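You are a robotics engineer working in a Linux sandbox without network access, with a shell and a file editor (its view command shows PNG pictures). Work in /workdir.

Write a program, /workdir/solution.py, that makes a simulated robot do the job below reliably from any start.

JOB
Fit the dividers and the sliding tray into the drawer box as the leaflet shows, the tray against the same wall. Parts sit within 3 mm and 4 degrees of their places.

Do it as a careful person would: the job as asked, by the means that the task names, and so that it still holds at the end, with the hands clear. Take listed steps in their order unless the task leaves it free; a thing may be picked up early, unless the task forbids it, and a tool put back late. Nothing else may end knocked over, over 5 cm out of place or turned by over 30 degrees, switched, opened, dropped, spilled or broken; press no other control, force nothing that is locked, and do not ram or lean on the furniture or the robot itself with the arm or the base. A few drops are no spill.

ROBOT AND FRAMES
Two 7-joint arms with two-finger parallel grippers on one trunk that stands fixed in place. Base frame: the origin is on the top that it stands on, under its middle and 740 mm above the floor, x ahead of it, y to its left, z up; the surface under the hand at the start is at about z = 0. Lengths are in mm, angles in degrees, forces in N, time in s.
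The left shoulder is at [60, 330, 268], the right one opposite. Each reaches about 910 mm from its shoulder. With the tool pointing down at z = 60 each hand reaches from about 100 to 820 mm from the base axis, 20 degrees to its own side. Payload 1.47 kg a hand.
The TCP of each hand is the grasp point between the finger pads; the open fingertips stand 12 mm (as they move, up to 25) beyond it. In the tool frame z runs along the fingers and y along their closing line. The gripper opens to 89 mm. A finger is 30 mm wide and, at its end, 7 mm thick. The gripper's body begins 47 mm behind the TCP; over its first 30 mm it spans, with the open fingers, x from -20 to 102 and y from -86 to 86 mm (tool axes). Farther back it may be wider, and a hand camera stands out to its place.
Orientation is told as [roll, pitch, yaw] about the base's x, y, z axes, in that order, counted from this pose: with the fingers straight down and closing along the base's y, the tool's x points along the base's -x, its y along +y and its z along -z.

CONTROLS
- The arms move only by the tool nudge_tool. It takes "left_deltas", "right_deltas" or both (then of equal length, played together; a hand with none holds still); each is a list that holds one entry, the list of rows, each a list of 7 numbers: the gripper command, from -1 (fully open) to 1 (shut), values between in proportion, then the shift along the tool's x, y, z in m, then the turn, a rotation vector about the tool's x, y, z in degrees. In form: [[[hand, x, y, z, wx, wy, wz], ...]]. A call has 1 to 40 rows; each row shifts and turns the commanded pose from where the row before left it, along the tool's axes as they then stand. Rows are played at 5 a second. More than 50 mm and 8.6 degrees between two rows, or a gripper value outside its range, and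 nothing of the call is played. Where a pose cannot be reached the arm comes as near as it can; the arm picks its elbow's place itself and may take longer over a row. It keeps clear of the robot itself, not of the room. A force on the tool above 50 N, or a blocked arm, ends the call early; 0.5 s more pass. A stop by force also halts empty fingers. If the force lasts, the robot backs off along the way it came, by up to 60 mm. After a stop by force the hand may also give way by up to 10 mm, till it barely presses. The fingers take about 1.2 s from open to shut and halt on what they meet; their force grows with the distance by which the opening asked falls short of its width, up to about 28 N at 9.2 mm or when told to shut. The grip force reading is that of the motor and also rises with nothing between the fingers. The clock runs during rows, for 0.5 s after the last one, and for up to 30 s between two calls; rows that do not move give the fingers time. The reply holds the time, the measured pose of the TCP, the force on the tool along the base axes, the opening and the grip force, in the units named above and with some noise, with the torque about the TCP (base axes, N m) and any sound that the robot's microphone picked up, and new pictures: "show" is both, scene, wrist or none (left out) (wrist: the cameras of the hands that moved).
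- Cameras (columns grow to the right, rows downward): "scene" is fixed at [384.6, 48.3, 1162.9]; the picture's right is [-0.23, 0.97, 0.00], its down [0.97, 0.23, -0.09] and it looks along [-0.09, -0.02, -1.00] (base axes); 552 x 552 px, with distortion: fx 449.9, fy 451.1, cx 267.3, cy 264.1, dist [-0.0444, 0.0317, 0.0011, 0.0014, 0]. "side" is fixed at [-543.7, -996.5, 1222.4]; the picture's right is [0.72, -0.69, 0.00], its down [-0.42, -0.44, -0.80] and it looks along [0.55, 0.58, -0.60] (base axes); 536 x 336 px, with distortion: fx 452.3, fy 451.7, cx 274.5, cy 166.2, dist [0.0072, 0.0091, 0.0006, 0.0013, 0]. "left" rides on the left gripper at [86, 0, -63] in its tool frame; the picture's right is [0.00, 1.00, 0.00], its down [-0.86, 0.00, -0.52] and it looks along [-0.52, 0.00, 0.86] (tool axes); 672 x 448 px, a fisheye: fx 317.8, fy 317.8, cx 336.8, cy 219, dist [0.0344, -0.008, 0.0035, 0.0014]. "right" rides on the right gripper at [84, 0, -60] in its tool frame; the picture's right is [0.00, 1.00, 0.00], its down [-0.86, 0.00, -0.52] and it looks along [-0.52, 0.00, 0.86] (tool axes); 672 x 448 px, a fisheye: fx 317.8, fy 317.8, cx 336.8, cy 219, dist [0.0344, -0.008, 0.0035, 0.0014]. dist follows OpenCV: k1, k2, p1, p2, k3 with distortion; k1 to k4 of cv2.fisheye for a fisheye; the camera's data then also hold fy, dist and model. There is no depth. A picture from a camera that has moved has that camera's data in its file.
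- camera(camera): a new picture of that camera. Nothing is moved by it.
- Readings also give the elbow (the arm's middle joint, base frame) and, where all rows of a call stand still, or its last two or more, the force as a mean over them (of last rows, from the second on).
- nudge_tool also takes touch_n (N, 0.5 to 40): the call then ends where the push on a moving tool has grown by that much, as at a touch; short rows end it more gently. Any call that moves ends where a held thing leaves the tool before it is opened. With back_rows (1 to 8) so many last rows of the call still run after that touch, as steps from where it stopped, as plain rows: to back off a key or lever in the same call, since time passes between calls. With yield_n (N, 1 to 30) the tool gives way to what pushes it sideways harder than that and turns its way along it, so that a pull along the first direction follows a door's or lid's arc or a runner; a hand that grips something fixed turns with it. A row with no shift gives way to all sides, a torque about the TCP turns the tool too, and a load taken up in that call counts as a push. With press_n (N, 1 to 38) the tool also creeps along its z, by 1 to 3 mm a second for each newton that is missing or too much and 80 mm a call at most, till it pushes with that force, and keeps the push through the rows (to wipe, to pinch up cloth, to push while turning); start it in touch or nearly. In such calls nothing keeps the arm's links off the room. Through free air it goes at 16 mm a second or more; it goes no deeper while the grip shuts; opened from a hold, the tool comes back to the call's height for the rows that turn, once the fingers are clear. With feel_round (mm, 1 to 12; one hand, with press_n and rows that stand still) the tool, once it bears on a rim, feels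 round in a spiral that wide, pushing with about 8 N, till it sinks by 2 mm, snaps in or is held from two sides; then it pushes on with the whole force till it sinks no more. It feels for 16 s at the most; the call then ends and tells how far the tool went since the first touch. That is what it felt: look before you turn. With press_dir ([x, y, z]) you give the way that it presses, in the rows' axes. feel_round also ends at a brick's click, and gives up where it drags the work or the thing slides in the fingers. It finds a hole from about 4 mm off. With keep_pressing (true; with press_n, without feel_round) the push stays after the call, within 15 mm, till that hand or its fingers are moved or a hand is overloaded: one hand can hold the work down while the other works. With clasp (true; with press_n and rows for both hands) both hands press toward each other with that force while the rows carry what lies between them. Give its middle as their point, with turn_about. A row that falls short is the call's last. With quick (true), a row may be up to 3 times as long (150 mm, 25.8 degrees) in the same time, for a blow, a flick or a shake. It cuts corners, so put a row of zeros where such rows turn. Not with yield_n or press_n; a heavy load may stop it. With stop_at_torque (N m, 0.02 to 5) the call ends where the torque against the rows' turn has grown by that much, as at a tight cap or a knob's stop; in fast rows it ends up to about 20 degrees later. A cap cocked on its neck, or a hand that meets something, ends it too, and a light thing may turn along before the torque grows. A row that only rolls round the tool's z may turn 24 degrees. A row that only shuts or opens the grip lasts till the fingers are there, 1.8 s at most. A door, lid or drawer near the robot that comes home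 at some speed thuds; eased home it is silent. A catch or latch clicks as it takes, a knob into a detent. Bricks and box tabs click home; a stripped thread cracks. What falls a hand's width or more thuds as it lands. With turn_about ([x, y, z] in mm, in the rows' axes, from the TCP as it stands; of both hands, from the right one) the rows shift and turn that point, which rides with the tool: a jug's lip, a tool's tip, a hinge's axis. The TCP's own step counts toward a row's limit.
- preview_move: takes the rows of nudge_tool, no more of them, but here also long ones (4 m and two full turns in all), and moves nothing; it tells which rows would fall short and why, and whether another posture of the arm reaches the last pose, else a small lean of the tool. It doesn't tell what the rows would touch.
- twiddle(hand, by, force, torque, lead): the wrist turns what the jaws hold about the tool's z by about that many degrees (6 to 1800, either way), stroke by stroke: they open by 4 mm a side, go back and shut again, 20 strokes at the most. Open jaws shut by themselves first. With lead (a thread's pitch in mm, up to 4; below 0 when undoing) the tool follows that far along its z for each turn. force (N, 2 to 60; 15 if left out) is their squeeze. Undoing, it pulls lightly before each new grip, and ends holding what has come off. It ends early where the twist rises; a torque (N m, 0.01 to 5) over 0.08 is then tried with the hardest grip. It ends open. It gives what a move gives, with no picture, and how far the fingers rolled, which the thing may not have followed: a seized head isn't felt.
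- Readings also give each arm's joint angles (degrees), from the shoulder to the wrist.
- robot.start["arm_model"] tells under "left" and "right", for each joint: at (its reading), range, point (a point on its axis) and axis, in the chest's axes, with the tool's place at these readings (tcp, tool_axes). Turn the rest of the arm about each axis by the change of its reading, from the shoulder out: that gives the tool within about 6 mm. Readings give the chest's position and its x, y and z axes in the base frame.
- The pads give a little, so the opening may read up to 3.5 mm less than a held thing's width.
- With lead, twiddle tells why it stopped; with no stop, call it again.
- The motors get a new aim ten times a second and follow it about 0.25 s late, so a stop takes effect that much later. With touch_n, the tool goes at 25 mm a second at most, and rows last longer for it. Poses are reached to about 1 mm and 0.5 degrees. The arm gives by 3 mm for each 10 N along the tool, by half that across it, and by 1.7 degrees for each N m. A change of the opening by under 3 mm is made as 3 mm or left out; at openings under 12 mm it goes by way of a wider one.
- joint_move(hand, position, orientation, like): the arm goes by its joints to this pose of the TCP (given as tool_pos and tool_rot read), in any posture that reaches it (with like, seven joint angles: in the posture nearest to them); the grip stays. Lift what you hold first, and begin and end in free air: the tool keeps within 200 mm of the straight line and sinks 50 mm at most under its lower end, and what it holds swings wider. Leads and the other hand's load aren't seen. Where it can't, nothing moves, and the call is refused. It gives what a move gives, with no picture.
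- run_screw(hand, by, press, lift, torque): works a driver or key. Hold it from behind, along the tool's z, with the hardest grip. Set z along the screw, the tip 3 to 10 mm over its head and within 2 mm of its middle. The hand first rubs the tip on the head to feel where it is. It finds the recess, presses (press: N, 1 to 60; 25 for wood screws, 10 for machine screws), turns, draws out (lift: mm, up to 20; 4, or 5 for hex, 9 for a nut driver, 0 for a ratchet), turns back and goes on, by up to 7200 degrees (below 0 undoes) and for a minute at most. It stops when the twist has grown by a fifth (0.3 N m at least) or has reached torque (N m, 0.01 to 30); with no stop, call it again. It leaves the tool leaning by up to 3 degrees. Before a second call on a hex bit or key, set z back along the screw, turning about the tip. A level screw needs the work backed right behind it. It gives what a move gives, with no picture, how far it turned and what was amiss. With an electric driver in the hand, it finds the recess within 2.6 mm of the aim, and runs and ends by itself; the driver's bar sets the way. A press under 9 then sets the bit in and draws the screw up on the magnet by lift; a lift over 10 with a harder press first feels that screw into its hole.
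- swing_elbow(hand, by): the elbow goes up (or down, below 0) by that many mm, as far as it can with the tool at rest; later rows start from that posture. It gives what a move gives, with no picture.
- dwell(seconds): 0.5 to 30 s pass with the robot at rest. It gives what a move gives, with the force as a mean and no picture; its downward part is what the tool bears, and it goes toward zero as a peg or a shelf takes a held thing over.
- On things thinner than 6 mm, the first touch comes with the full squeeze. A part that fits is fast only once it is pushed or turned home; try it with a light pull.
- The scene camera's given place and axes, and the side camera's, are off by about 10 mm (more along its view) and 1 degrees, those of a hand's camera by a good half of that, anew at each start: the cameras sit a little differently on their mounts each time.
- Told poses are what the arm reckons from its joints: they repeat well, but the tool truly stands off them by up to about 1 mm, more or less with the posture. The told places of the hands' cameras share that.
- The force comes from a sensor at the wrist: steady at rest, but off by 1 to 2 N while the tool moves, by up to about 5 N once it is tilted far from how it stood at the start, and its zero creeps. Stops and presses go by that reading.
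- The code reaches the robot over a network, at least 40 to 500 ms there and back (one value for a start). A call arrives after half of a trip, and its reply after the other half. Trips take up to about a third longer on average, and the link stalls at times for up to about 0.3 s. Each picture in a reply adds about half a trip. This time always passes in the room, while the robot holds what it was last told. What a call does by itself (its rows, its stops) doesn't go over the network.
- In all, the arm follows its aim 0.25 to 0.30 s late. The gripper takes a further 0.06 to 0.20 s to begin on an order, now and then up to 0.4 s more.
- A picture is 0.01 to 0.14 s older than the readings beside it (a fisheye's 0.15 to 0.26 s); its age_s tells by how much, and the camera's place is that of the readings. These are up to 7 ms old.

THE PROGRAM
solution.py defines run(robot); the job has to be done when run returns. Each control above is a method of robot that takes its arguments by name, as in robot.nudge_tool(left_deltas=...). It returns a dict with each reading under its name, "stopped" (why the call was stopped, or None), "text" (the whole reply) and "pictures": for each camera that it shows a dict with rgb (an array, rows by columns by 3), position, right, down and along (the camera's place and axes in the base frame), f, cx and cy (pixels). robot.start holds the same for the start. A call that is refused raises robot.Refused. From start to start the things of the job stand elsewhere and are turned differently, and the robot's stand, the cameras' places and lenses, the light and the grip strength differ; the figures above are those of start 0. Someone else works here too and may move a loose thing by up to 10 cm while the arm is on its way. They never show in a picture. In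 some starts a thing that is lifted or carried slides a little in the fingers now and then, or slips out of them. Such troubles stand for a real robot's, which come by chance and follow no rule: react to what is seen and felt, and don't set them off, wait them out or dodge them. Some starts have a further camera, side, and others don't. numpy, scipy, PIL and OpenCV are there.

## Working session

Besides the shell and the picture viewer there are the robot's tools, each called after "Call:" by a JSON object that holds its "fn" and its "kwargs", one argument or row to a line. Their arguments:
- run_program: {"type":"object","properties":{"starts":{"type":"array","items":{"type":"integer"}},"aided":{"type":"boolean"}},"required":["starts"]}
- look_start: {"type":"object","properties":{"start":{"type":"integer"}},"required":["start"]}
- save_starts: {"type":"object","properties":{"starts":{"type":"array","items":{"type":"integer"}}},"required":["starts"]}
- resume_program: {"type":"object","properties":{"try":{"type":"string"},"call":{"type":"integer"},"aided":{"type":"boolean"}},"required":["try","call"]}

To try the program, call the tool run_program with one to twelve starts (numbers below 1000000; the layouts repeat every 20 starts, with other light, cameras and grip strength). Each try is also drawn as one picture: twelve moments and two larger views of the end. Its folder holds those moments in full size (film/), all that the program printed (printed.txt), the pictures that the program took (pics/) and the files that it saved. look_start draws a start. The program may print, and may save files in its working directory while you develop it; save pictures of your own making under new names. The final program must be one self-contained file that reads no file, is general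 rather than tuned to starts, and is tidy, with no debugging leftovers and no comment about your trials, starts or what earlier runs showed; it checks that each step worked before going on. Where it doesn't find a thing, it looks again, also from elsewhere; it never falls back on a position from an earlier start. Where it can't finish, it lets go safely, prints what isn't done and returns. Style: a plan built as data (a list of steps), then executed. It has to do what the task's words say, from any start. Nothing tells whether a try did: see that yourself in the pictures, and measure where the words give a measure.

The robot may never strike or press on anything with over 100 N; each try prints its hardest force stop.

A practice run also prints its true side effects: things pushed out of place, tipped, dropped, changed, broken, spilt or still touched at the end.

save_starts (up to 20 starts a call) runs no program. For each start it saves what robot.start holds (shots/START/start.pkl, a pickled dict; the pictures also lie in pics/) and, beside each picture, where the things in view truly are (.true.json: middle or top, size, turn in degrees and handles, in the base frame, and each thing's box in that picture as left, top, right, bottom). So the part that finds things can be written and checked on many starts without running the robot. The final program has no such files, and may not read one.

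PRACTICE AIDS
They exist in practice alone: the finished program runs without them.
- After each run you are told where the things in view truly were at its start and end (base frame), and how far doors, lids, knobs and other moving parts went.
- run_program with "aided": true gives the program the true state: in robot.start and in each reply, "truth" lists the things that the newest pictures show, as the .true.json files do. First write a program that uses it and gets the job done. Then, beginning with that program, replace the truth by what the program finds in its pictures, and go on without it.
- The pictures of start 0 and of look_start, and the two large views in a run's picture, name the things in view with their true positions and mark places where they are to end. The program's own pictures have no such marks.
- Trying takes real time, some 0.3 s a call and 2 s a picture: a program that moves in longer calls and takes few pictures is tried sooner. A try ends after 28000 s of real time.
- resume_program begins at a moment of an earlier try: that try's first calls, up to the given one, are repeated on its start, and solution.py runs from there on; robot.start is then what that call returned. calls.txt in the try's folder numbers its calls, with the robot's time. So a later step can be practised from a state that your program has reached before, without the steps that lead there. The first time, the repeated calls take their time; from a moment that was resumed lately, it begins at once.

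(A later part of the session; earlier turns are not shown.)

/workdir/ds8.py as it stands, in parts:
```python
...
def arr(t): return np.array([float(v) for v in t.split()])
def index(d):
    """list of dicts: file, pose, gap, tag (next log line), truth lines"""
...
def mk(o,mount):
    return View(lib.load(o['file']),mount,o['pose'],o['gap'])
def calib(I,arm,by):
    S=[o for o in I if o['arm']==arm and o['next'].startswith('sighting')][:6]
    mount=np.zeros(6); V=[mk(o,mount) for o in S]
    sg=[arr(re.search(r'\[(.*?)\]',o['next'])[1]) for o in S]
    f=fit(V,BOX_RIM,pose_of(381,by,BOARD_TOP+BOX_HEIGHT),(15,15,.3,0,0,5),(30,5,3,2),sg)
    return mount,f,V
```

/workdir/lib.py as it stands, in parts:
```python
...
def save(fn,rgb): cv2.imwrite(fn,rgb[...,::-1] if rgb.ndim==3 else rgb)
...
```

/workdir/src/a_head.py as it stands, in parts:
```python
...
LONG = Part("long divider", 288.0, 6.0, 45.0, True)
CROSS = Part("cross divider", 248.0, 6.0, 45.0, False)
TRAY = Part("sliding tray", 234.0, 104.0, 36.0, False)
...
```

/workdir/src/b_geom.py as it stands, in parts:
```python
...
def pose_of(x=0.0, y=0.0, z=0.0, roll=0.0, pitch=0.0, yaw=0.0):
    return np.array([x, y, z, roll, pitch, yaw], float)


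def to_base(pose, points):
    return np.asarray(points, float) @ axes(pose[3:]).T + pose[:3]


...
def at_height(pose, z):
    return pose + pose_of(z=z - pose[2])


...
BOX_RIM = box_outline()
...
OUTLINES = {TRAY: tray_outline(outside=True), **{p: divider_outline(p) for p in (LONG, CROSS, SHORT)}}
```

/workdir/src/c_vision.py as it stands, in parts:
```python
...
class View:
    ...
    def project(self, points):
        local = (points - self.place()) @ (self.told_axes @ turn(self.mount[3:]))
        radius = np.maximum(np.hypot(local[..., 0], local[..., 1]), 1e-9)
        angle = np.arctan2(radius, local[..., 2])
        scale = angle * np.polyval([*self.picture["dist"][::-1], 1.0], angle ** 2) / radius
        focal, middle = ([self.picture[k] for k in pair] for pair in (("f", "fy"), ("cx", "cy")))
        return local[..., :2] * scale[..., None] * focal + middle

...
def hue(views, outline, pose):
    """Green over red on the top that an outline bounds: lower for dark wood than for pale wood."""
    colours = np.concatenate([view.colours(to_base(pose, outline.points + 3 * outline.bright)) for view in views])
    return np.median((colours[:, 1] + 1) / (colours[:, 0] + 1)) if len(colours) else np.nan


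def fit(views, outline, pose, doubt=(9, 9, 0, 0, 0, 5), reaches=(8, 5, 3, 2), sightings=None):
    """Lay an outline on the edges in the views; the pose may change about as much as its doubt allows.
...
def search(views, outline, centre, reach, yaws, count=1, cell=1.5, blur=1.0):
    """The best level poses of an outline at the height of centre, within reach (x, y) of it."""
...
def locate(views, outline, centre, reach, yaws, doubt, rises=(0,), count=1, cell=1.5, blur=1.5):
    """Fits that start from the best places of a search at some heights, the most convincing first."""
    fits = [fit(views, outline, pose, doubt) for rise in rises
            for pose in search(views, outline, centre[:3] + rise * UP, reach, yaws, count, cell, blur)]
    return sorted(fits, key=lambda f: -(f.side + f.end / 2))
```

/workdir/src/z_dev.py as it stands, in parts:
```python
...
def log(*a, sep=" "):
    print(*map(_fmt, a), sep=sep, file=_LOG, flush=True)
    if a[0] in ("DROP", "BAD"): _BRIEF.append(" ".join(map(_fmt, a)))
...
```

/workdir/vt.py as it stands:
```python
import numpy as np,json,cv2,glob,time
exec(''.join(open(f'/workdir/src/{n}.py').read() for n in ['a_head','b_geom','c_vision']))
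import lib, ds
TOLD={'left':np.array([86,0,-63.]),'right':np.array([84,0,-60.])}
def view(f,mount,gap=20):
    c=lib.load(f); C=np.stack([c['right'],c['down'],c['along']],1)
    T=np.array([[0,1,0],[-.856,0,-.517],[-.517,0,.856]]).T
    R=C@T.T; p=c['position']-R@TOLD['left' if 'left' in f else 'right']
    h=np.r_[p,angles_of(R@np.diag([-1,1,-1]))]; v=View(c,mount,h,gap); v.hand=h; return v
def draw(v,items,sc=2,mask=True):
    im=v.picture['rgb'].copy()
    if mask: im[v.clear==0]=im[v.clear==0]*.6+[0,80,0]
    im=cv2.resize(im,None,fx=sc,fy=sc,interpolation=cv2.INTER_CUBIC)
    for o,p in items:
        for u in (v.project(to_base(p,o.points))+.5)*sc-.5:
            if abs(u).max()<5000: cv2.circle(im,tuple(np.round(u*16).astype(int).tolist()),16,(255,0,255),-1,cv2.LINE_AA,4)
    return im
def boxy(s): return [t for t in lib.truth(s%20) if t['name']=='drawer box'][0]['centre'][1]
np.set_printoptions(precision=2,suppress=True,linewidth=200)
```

View /workdir/tmp/a.png

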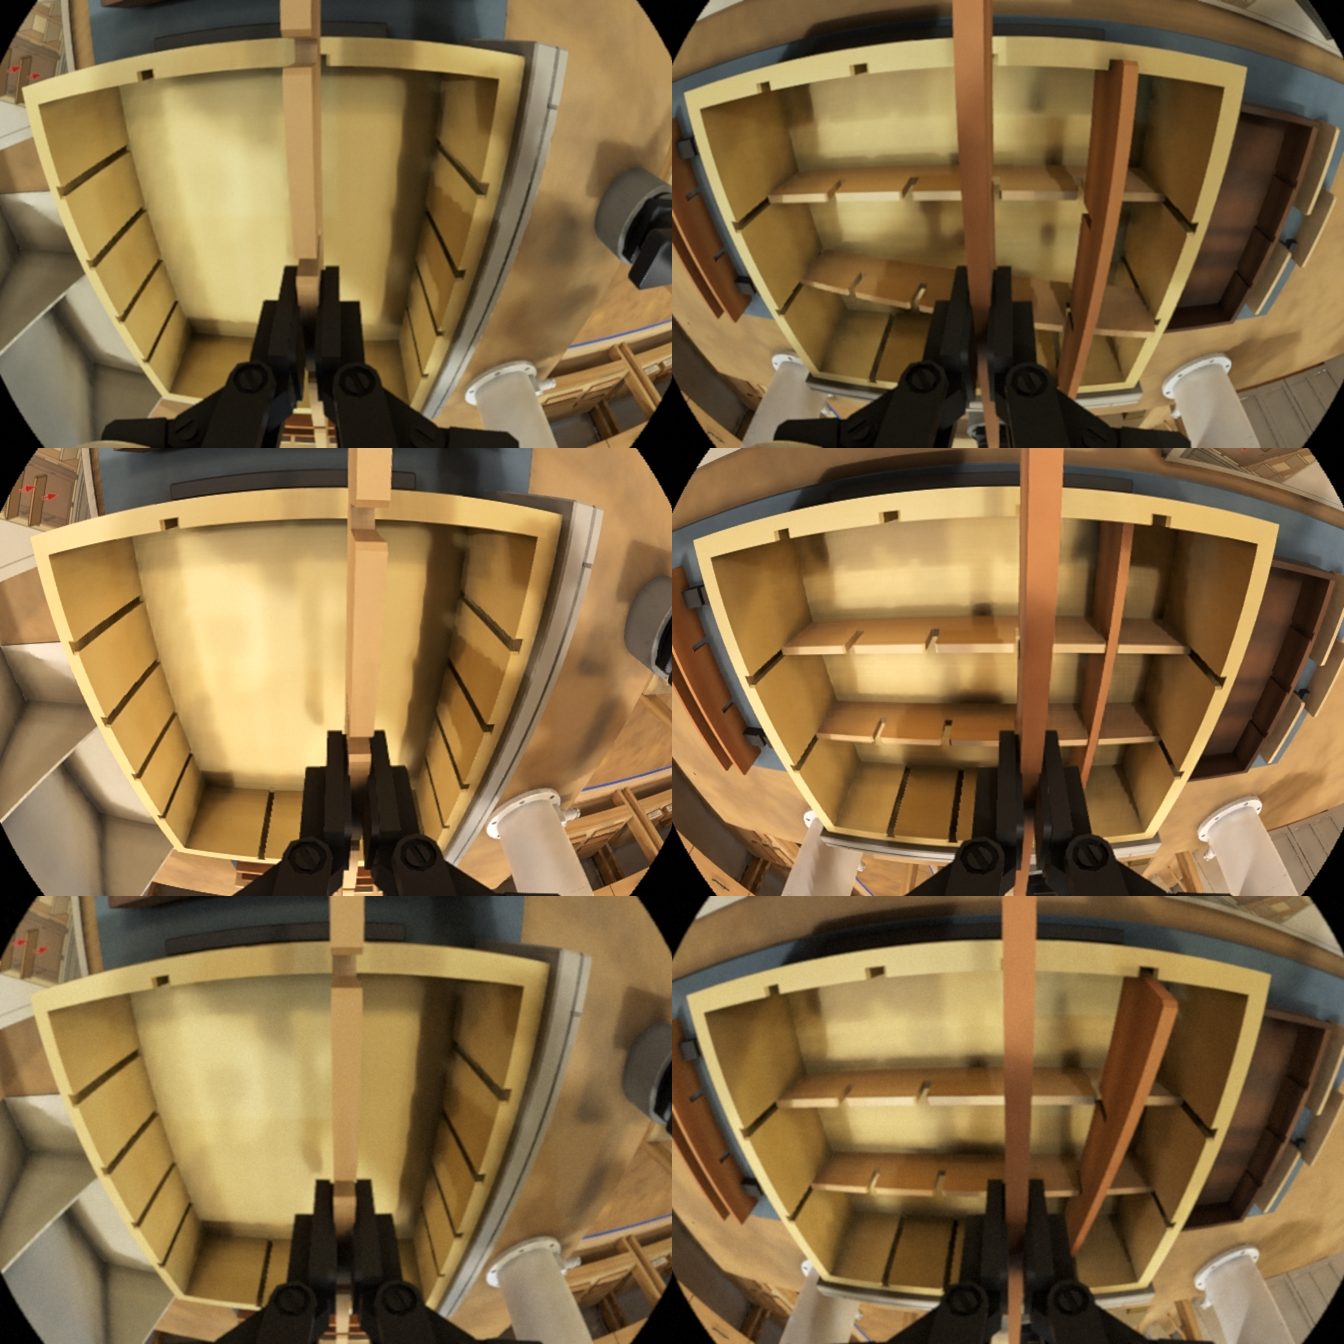

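```bash
cd /workdir && for s in 100 102 103; do echo "--- $s"; grep -B3 -A14 "^DROP" runs/008_start$s/log.txt | grep -E "DROP|lies|left the tool|heard" | sed -E 's/err.*gap/gap/; s/.size.: \[[^]]*\], //; s/, .box.*//' | cut -c1-200; done; awk '/=== step 1/,/=== step 2/' runs/008_start100/log.txt | sed -n '/^bottom 79/,$p' | cut -c1-170;  awk '/=== step 6/,0' runs/008_start104/log.txt | grep -v "^  \." | head -24 | cut -c1-170
```

```text
--- 100
  . l [369.06 321.12  98.35   0.09  -0.09 180.  ] gap 0.00 t 148.20  stopped in row 4 (left hand): the held thing left the tool; the commanded pose is now the 
DROP cross divider [369.6 321.4  98.5   0.1   0.  180. ] from [369.06 321.12  73.35   0.09  -0.09 180.  ]
  lies {'name': 'cross divider', 'centre': [371.0, 321.0, 35.0], 'yaw': 0.0, 'tilt': 0, 'foot_top_z': [12.0, 57.0]}
  lies {'name': 'cross divider', 'centre': [371.0, 357.0, 35.0], 'yaw': 0.0, 'tilt': 0, 'foot_top_z': [12.0, 57.0]}
  lies {'name': 'cross divider', 'centre': [371.0, 429.0, 35.0], 'yaw': 0.0, 'tilt': 0, 'foot_top_z': [12.0, 57.0]}
  lies {'name': 'cross divider', 'centre': [371.0, 465.0, 35.0], 'yaw': 0.0, 'tilt': 0, 'foot_top_z': [12.0, 57.0]}
  . l [369.27 321.55  97.5    0.     0.   180.18] gap 0.00 t 168.00  stopped in row 4 (left hand): the held thing left the tool; the commanded pose is now the 
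DROP cross divider [369.3 321.8  97.8   0.    0.  180.2] from [369.27 321.55  72.5    0.     0.   180.18]
  lies {'name': 'cross divider', 'centre': [370.0, 321.0, 35.0], 'yaw': 0.0, 'tilt': 0, 'foot_top_z': [12.0, 57.0]}
  lies {'name': 'cross divider', 'centre': [371.0, 357.0, 35.0], 'yaw': 0.0, 'tilt': 0, 'foot_top_z': [12.0, 57.0]}
  lies {'name': 'cross divider', 'centre': [371.0, 429.0, 35.0], 'yaw': 0.0, 'tilt': 0, 'foot_top_z': [12.0, 57.0]}
  lies {'name': 'cross divider', 'centre': [371.0, 465.0, 35.0], 'yaw': 0.0, 'tilt': 0, 'foot_top_z': [12.0, 57.0]}
  . l [368.93 321.37  97.84   0.01  -0.04 180.12] gap 0.00 t 187.60  stopped in row 4 (left hand): the held thing left the tool; the commanded pose is now the 
DROP cross divider [369.7 321.7  98.4   0.1   0.1 180. ] from [368.93 321.37  72.84   0.01  -0.04 180.12]
  lies {'name': 'cross divider', 'centre': [370.0, 321.0, 35.0], 'yaw': 0.0, 'tilt': 0, 'foot_top_z': [12.0, 57.0]}
  lies {'name': 'cross divider', 'centre': [371.0, 357.0, 35.0], 'yaw': 0.0, 'tilt': 0, 'foot_top_z': [12.0, 57.0]}
  lies {'name': 'cross divider', 'centre': [371.0, 429.0, 35.0], 'yaw': 0.0, 'tilt': 0, 'foot_top_z': [12.0, 57.0]}
  lies {'name': 'cross divider', 'centre': [371.0, 465.0, 35.0], 'yaw': 0.0, 'tilt': 0, 'foot_top_z': [12.0, 57.0]}
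  . l [369.17 464.43  86.72  -0.09  -0.09 180.03] gap 0.00 t 315.50  stopped in row 4 (left hand): the held thing left the tool; the commanded pose is now the 
DROP cross divider [369.7 464.6  87.   -0.1  -0.1 180. ] from [369.17 464.43  61.72  -0.09  -0.09 180.03]
  lies {'name': 'cross divider', 'centre': [381.0, 40.0, 43.0], 'yaw': 0.0, 'tilt': 0, 'foot_top_z': [20.0, 65.0]}
  lies {'name': 'cross divider', 'centre': [381.0, 96.0, 43.0], 'yaw': 0.0, 'tilt': 0, 'foot_top_z': [20.0, 65.0]}
  lies {'name': 'cross divider', 'centre': [381.0, 152.0, 43.0], 'yaw': 0.0, 'tilt': 0, 'foot_top_z': [20.0, 65.0]}
  lies {'name': 'cross divider', 'centre': [370.0, 465.0, 35.0], 'yaw': 0.0, 'tilt': 0, 'foot_top_z': [12.0, 57.0]}
--- 102
  . l [369.83 270.02 188.4   -0.09   0.   179.99] gap 0.00 t 129.90  stopped in row 4 (left hand): the held thing left the tool; the commanded pose is now the 
DROP cross divider [369.4 270.3 187.2  -0.1   0.1 180.1] from [369.85 270.23  72.54  -0.09   0.   179.98]
  lies {'name': 'cross divider', 'centre': [372.0, 271.0, 35.0], 'yaw': 0.0, 'tilt': 0, 'foot_top_z': [12.0, 57.0]}
  lies {'name': 'cross divider', 'centre': [371.0, 307.0, 35.0], 'yaw': 0.0, 'tilt': 0, 'foot_top_z': [12.0, 57.0]}
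  lies {'name': 'cross divider', 'centre': [371.0, 379.0, 35.0], 'yaw': 0.0, 'tilt': 0, 'foot_top_z': [12.0, 57.0]}
  lies {'name': 'cross divider', 'centre': [371.0, 415.0, 35.0], 'yaw': 0.0, 'tilt': 0, 'foot_top_z': [12.0, 57.0]}
  . l [422.42 158.94 178.2    0.1    0.   179.9 ] gap 0.00 t 267.20 PIC stopped in row 6 (left hand): the held thing left the tool; the commanded pose is now the  heard: thud
DROP cross divider [401.8 256.4 178.   -0.2  -0.1 180. ] from [369.89 414.47  62.19   0.09   0.   179.9 ]
  lies {'name': 'cross divider', 'centre': [382.0, -9.0, 102.0], 'yaw': 0.0, 'tilt': 3, 'foot_top_z': [73.0, 130.0]}
  lies {'name': 'cross divider', 'centre': [381.0, 46.0, 92.0], 'yaw': 0.0, 'tilt': 2, 'foot_top_z': [65.0, 120.0]}
  lies {'name': 'cross divider', 'centre': [381.0, 102.0, 83.0], 'yaw': 0.0, 'tilt': 3, 'foot_top_z': [55.0, 111.0]}
  lies {'name': 'cross divider', 'centre': [389.0, 334.0, 49.0], 'yaw': 0.0, 'tilt': 0, 'foot_top_z': [26.0, 71.0]}
--- 103
  . l [ 339.75 -137.95  177.6     0.      0.1    90.26] gap 0.00 t 122.30 PIC stopped in row 4 (left hand): the held thing left the tool; the commanded pose is now the 
DROP long divider [360.7  88.7 177.    0.1   0.1 151.8] from [370.67 193.52  61.62   0.     0.09 180.19]
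  lies {'name': 'long divider', 'centre': [364.0, 168.0, 46.0], 'yaw': 0.0, 'tilt': 35, 'foot_top_z': [26.0, 66.0]}
  lies {'name': 'long divider', 'centre': [371.0, 301.0, 35.0], 'yaw': 0.0, 'tilt': 0, 'foot_top_z': [12.0, 57.0]}
bottom 79.60
  . l [418.5 124.5  68.6   0.3  -0.1  89.3] err [-0.3  0.9  9.7  0.   0.4  0. ] f [0.  0.5 1.3] [-0.01  0.05  0.01] gap 5.90 t 125.40  stopped in row 21 (left hand): the 
  . l [418.2 125.4  78.3   0.3   0.3  89.3] err [ 0.1 -0.1  0.   0.1 -0.5  0. ] f [ 0.1  0.3 -0.1] [-0.03  0.03  0.  ] gap 14.00 t 127.00  
  . l [418.25 125.35 102.3    0.35   0.05  89.3 ] err [-0.05 -0.25 -0.2   0.05 -0.15 -0.1 ] f [ 0.1  0.1 -0.2] [-0.01  0.02 -0.01] gap 14.00 t 127.90  
  . l [418.23 125.22 102.2    0.38  -0.02  89.25] err [-0.03 -0.02  0.2   0.03 -0.08  0.05] f [0.2 0.3 0.3] [-0.01  0.05  0.04] gap 6.20 t 129.60  
  . l [418.21 125.21  84.     0.39  -0.06  89.28] err [ 0.09 -0.01 18.5   0.01 -0.04  0.12] f [0.5 1.2 1.2] [-0.03  0.04  0.04] gap 6.20 t 130.80  stopped in row 3 (left 
pressed 12.50 True
BAD Step(part=Part(name='long divider', length=288.0, width=6.0, height=45.0, pale=True), host='box', place=(40.0, 0.0, 90.0))
=== step 2 Step(part=Part(name='cross divider', length=248.0, width=6.0, height=45.0, pale=False), host='box', place=(0.0, -84.0, 0.0))
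=== step 6 Step(part=Part(name='sliding tray', length=234.0, width=104.0, height=36.0, pale=False), host='box', place=(0.0, 88.0, 0.0))
sighting [371.9   23.46 104.95  -0.48   0.35   0.1 ] 1.00 0.76
sighting [372.49  24.18 106.44  -0.36   0.27   0.18] 1.00 0.78
sighting [372.44  24.34 106.01  -0.34   0.38   0.18] 1.00 0.94
sighting [380.19  15.34 106.28  -0.48  -0.49   0.14] 0.99 0.96
sighting [380.9   14.6  106.24  -0.46  -0.47   0.15] 1.00 1.00
sighting [381.25  32.21 105.3    0.12   0.17   0.22] 0.85 1.00
calibrated [381.01  23.58 108.     0.     0.    -0.02] 0.91 0.89 [ 2.38 -5.12 -6.48  0.32 -0.49 -0.06]
    sliding tray [ 370.24 -221.51   51.44    0.      0.     -0.13] 0.96 0.73 0.826555 False
    sliding tray [ 434.57 -221.66   51.41    0.      0.     -0.14] 0.71 0.27 0.82401145 True
    sliding tray [ 306.55 -221.27   51.27    0.      0.     -0.19] 0.73 0.04 0.8389887 True
close [ 369.68 -221.24   48.      0.      0.    180.02] 0.45 1.00 [-0.56  0.27  0.    0.    0.    0.15]
TROUBLE the sliding tray is no longer where it was
    sliding tray [ 370.03 -221.38   51.38    0.      0.     -0.13] 0.99 0.81 0.8297872 False
    sliding tray [ 434.63 -221.58   51.57    0.      0.     -0.15] 0.71 0.28 0.8278728 True
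    sliding tray [ 369.01 -265.33   45.7     0.      0.     -0.13] 0.25 0.55 0.8711029 False
close [ 369.74 -221.05   48.      0.      0.    180.01] 0.49 1.00 [-0.29  0.32  0.    0.    0.    0.14]
TROUBLE the sliding tray is no longer where it was
    sliding tray [ 370.13 -221.21   51.38    0.      0.     -0.16] 0.99 0.82 0.82731205 False
    sliding tray [ 434.52 -221.4    51.51    0.      0.     -0.16] 0.71 0.28 0.82517576 True
    sliding tray [ 369.06 -265.12   45.6     0.      0.     -0.16] 0.24 0.56 0.8728714 False
close [ 369.81 -221.19   48.      0.      0.    179.94] 0.46 1.00 [-0.32  0.02  0.    0.    0.    0.09]
TROUBLE the sliding tray is no longer where it was
    sliding tray [ 370.1  -221.72   50.92    0.      0.     -0.08] 0.99 0.81 0.8276248 False
```

```bash
cd /workdir && cat > t9.py <<'EOF'
from ds8 import *
from PIL import Image
ims=[]
for s in (100,101,102,104,105,106,107,108,109,110,111):
    I=index(f'runs/008_start{s}'); by=boxy(s)
    m,f,V=calib(I,'r',by); ph=hue(V,BOX_RIM,f.pose)
    S=[o for o in I if o['arm']=='r' and o['step']==6 and not o['next'].startswith('sighting')]
    views=[mk(o,m) for o in S[:2]]
    r=locate(views,OUTLINES[TRAY],pose_of(381,by-310,48),(130,170),np.arange(-30,31),(6,6,6,0,0,3),count=3)[0]
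    print(s,f.pose[:2],'%.2f %.2f'%f[1:],'tray',r.pose,'%.2f %.2f'%r[1:],'hue %.2f'%(hue(views,OUTLINES[TRAY],r.pose)/ph),end=' ')
    C=[o for o in S if o['next'].startswith('close')]
    if C:
        v=mk(C[0],m); c=fit([v],OUTLINES[TRAY],at_height(r.pose,48),(6,6,0,0,0,3)); print(c.pose,'%.2f %.2f'%c[1:],end='')
        if s in (104,107): ims.append(draw(v,[(OUTLINES[TRAY],c.pose)],1,False))
    if s==111: ims+= [draw(v,[(OUTLINES[TRAY],r.pose)],1,False) for v in views]
    print()
Image.fromarray(np.concatenate([np.concatenate(ims[i:i+2],1) for i in (0,2)],0)).save('tmp/a.png')
EOF
python3 t9.py
```

```text
100 [380.45 123.95] 0.92 0.93 tray [ 370.53 -120.7    47.8     0.      0.     -0.11] 0.96 0.84 hue 0.84 [ 370.82 -121.44   48.      0.      0.     -0.09] 0.90 0.87
101 [381.35  24.32] 0.99 0.89 tray [ 371.2  -220.41   47.56    0.      0.     -0.06] 0.97 0.83 hue 0.85 [ 371.4  -220.57   48.      0.      0.     -0.05] 0.94 0.83
102 [381.21  74.46] 0.98 0.79 tray [ 370.71 -170.28   47.3     0.      0.      0.14] 0.97 0.77 hue 0.86 [ 370.69 -172.54   48.      0.      0.      0.12] 0.18 0.00
104 [381.    23.57] 0.91 0.89 tray [ 370.19 -221.51   47.48    0.      0.     -0.13] 0.96 0.72 hue 0.83 [ 370.13 -221.36   48.      0.      0.     -0.01] 0.90 1.00
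105 [381.07  74.38] 1.00 0.99 tray [ 370.93 -169.83   48.23    0.      0.     -0.19] 0.96 0.83 hue 0.83 [ 371.06 -170.63   48.      0.      0.     -0.12] 0.89 0.94
106 [380.49  24.08] 0.98 0.92 tray [ 370.3  -220.83   47.57    0.      0.     -0.08] 0.97 0.88 hue 0.81 [ 370.54 -221.12   48.      0.      0.     -0.03] 0.88 0.96
107 [380.    74.06] 1.00 0.99 tray [ 369.99 -170.24   48.09    0.      0.      0.11] 0.98 0.86 hue 0.85 [ 369.86 -170.64   48.      0.      0.      0.13] 0.91 0.89
108 [380.56  24.48] 1.00 0.97 tray [ 370.69 -220.1    47.75    0.      0.      0.07] 0.98 0.80 hue 0.81 [ 370.83 -220.43   48.      0.      0.      0.1 ] 0.91 0.85
109 [380.88  23.49] 1.00 0.95 tray [ 370.59 -221.49   48.07    0.      0.      0.03] 0.93 0.73 hue 0.84 [ 370.79 -221.68   48.      0.      0.     -0.01] 0.92 0.96
110 [381.25 -25.24] 0.97 0.95 tray [ 370.76 -270.2    47.32    0.      0.      0.28] 0.98 0.73 hue 0.83 [ 367.69 -269.9    48.      0.      0.      0.36] 0.31 0.02
111 [380.6  24.3] 1.00 0.96 tray [ 370.87 -220.12   47.73    0.      0.      0.04] 0.97 0.80 hue 0.86 
```

View /workdir/tmp/a.png

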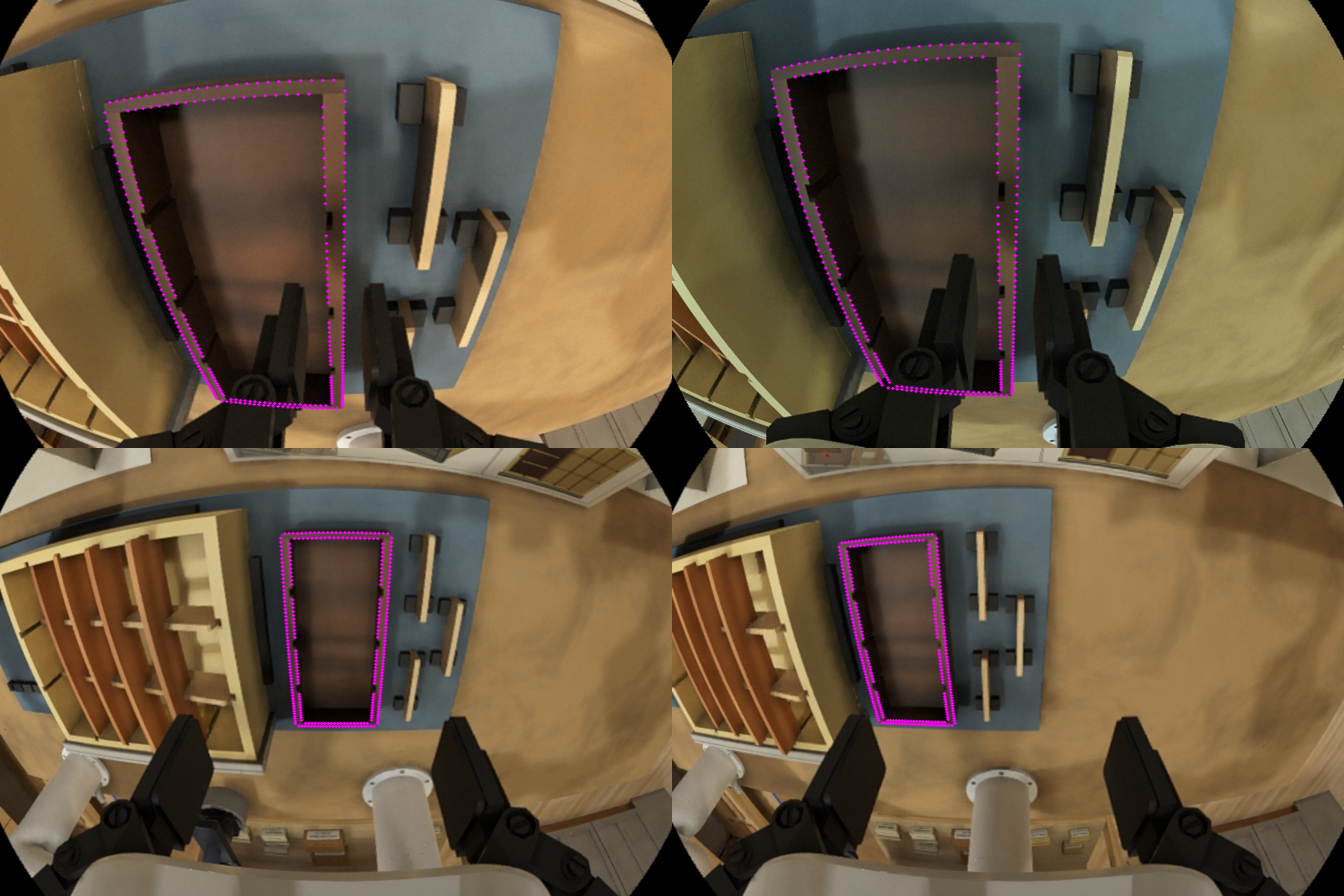

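```bash
cd /workdir && python3 - <<'EOF'
import re,glob,numpy as np
from vt import boxy
R={}
for d in glob.glob('runs/008_start*'):
    s=int(d.split('start')[1]); by=boxy(s)
    for l in open(d+'/log.txt'):
        m=re.match(r'    (long|cross) divider \[(.*?)\] (\S+) (\S+) (\S+) (\S+)',l)
        if not m: continue
        p=[float(v) for v in m[2].split()]; y=p[1]-by
        kind='long' if min(abs(y-269),abs(y-377))<4 else 'cross' if min(abs(y-a) for a in (197,233,305,341))<4 else 'other'
        right=abs(p[0]-371)<4
        R.setdefault((m[1],kind,right),[]).append([float(m[3]),float(m[4]),float(m[5])])
for k,v in sorted(R.items()):
    v=np.array(v); print(k,len(v),'side',np.percentile(v[:,0],[0,5,50,95,100]).round(2),'end',np.percentile(v[:,1],[0,5,50,95]).round(2),'hue',np.nanpercentile(v[:,2],[0,5,50,95,100]).round(2))
EOF
grep -h -B12 "TROUBLE the cross divider is no" runs/008_start108/log.txt | cut -c1-150
```

```text
('cross', 'cross', False) 225 side [0.02 0.62 0.73 1.   1.  ] end [0.  0.  0.  0.5] hue [0.69 0.71 0.76 0.82 1.2 ]
('cross', 'cross', True) 131 side [0.91 0.99 1.   1.   1.  ] end [0.22 0.33 0.67 1.  ] hue [0.69 0.71 0.75 0.79 0.81]
('cross', 'long', False) 1 side [0.02 0.02 0.02 0.02 0.02] end [1. 1. 1. 1.] hue [1.19 1.19 1.19 1.19 1.19]
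('cross', 'other', False) 58 side [0.01 0.02 0.15 0.43 1.  ] end [0.   0.33 0.67 1.  ] hue [0.74 0.77 1.16 1.23 1.27]
('cross', 'other', True) 1 side [0.7 0.7 0.7 0.7 0.7] end [0.33 0.33 0.33 0.33] hue [0.81 0.81 0.81 0.81 0.81]
('long', 'cross', False) 252 side [0.56 0.7  0.84 1.   1.  ] end [0.  0.  0.5 1. ] hue [0.68 0.7  0.75 0.8  0.86]
('long', 'long', False) 6 side [0.74 0.74 0.77 0.84 0.86] end [1. 1. 1. 1.] hue [0.91 0.91 0.98 0.99 1.  ]
('long', 'long', True) 38 side [0.94 0.96 1.   1.   1.  ] end [0.33 0.44 0.57 1.  ] hue [0.89 0.92 0.99 1.03 1.07]
('long', 'other', False) 45 side [0.05 0.26 0.64 0.8  0.82] end [0.  0.  0.5 1. ] hue [0.8  0.8  0.86 0.98 0.98]
('long', 'other', True) 3 side [0.23 0.23 0.25 0.27 0.27] end [0.33 0.36 0.67 0.67] hue [0.88 0.88 0.88 0.89 0.89]
  . l [439.96 385.42 278.     0.     0.   180.18] err [ 0.34  0.08 -0.8   0.2  -0.1   0.02] f [-0.1  0.   0. ] [ 0.01  0.   -0.01] gap 0.00 t 153.70 P
    cross divider [369.21 330.    59.78   0.     0.     0.08] 1.00 1.00 0.7940888 False
    cross divider [368.7  366.06  59.68   0.     0.     0.13] 1.00 0.75 0.7242965 False
    cross divider [370.26 257.9   60.11   0.     0.     0.21] 1.00 0.22 0.71909827 False
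    cross divider [309.09 257.52  59.65   0.     0.     0.2 ] 0.93 0.33 0.7638743 True
    cross divider [305.13 365.85  59.77   0.     0.     0.19] 0.99 0.00 0.7263789 True
    cross divider [442.7  258.18  60.15   0.     0.     0.26] 0.73 0.50 0.748943 True
    cross divider [444.34 366.23  59.79   0.     0.     0.15] 0.70 0.50 0.77880466 True
    cross divider [444.65 330.13  59.74   0.     0.     0.1 ] 0.70 0.33 0.8072534 True
  . l [412.26 258.06 198.     0.     0.   180.21] err [ 0.04 -0.26 -0.6   0.   -0.2  -0.01] f [0. 0. 0.] [-0.01  0.02 -0.02] gap 19.90 t 155.90  
  . l [412.26 258.06 112.     0.     0.   180.21] err [ 0.14  0.84  0.3  -0.1   0.1   0.09] f [0.  0.1 0. ] [-0.01  0.   -0.01] gap 19.90 t 157.50 PIC
close [369.87 257.89  57.     0.     0.   180.1 ] 0.93 0.33 [-0.39 -0.01  0.    0.    0.   -0.11]
TROUBLE the cross divider is no longer where it was
```

```bash
cd /workdir && cat > t10.py <<'EOF'
from ds8 import *
from PIL import Image
ims=[]
for s in (101,104,105,106,107,108,109,110,111):
    I=index(f'runs/008_start{s}'); by=boxy(s)
    m,f,V=calib(I,'l',by)
    out=[];hb=[]
    for o in I:
        if o['arm']=='l' and o['next'].startswith('close'):
            part=LONG if o['step']<2 else CROSS
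            p=arr(re.search(r'\[(.*?)\]',o['next'])[1]); v=mk(o,m)
            c=fit([v],OUTLINES[part],p,(6,6,0,0,0,3)); out.append('%.1f/%.1f'%(c.pose[0]-371,c.end))
            if s in (104,108,110) and o['step'] in (0,2,3,4):
                u=v.project(to_base(c.pose,[-part.length/2,0,0])).round().astype(int)
                im=draw(v,[(OUTLINES[part],c.pose)],6,False); ims.append(im[max(0,u[1]*6-110):,u[0]*6-130:][:220,:260])
        if o['arm']=='l' and o['next'].startswith('host box') and o['gap']>3:
            c=fit([mk(o,m)],BOX_RIM,f.pose,(6,6,1.5,0,0,3),(6,4,2)); hb.append('%.1f,%.1f,%.2f'%(c.pose[0]-381,c.pose[1]-by,c.pose[5]))
    print(s,f.pose[:2]-[381,by],' '.join(out),'|',' '.join(hb[:4]))
ims=ims[:12]
Image.fromarray(np.concatenate([np.concatenate(ims[i:i+4],1) for i in (0,4,8)],0)).save('tmp/a.png')
EOF
python3 t10.py
```

```text
101 [ 0.28 -1.07] 0.2/1.0 0.5/1.0 0.2/1.0 0.7/1.0 0.4/1.0 0.2/1.0 | 0.2,-1.6,0.01 0.3,-1.3,-0.01 0.7,-0.9,0.01 0.3,-1.5,-0.01
104 [0.55 1.02] 0.2/1.0 0.2/1.0 0.1/1.0 -0.1/1.0 -0.1/1.0 -0.1/1.0 | 0.7,1.0,0.09 0.0,0.6,0.11 0.5,1.4,0.13 0.5,1.3,0.15
105 [ 0.79 -0.35] 2.2/0.7 2.3/0.7 0.5/1.0 0.7/1.0 1.7/1.0 0.5/1.0 0.5/1.0 | 0.4,-0.6,-0.08 0.3,-0.2,-0.05 0.2,0.1,-0.05 0.6,-0.1,-0.05
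106 [-0.42  1.19] -1.1/1.0 -1.2/1.0 -0.9/1.0 -0.9/1.0 -1.1/1.0 -0.9/1.0 | -0.5,1.1,0.05 -0.5,1.3,0.05 -0.4,1.1,-0.02 -0.4,1.1,0.01
107 [ 0.57 -0.44] 0.1/1.0 0.4/1.0 0.4/1.0 0.3/1.0 0.3/1.0 0.3/1.0 | 0.5,-0.3,-0.04 0.6,-0.1,-0.03 0.6,-0.4,-0.09 0.5,-0.7,-0.11
108 [-0.05  1.2 ] -0.8/1.0 -1.0/1.0 -0.7/0.5 -0.9/0.3 -0.6/0.8 -1.2/0.5 -1.6/0.5 | -0.4,1.2,0.20 0.1,1.1,0.22 0.1,1.2,0.18 -0.4,1.3,0.19
109 [-1.1  -0.16] -1.2/1.0 -1.0/1.0 -1.2/1.0 -0.9/1.0 -1.3/1.0 -1.4/1.0 | -1.1,0.4,0.10 -1.1,0.0,0.12 -1.0,0.6,0.11 -1.5,-0.6,0.56
110 [ 0.31 -0.43] 0.5/1.0 0.3/1.0 0.3/1.0 0.2/1.0 0.3/1.0 0.3/1.0 | 0.3,-0.2,0.04 0.0,-0.4,0.04 0.4,-0.6,0.04 0.6,-0.4,0.05
111 [-0.05 -0.11] -0.7/1.0 -0.7/1.0 -0.8/1.0 -0.8/1.0 -0.8/1.0 -0.6/1.0 | 0.1,-0.0,0.18 -0.3,-0.1,0.22 -0.4,-0.0,0.18 -0.2,0.0,0.18
```

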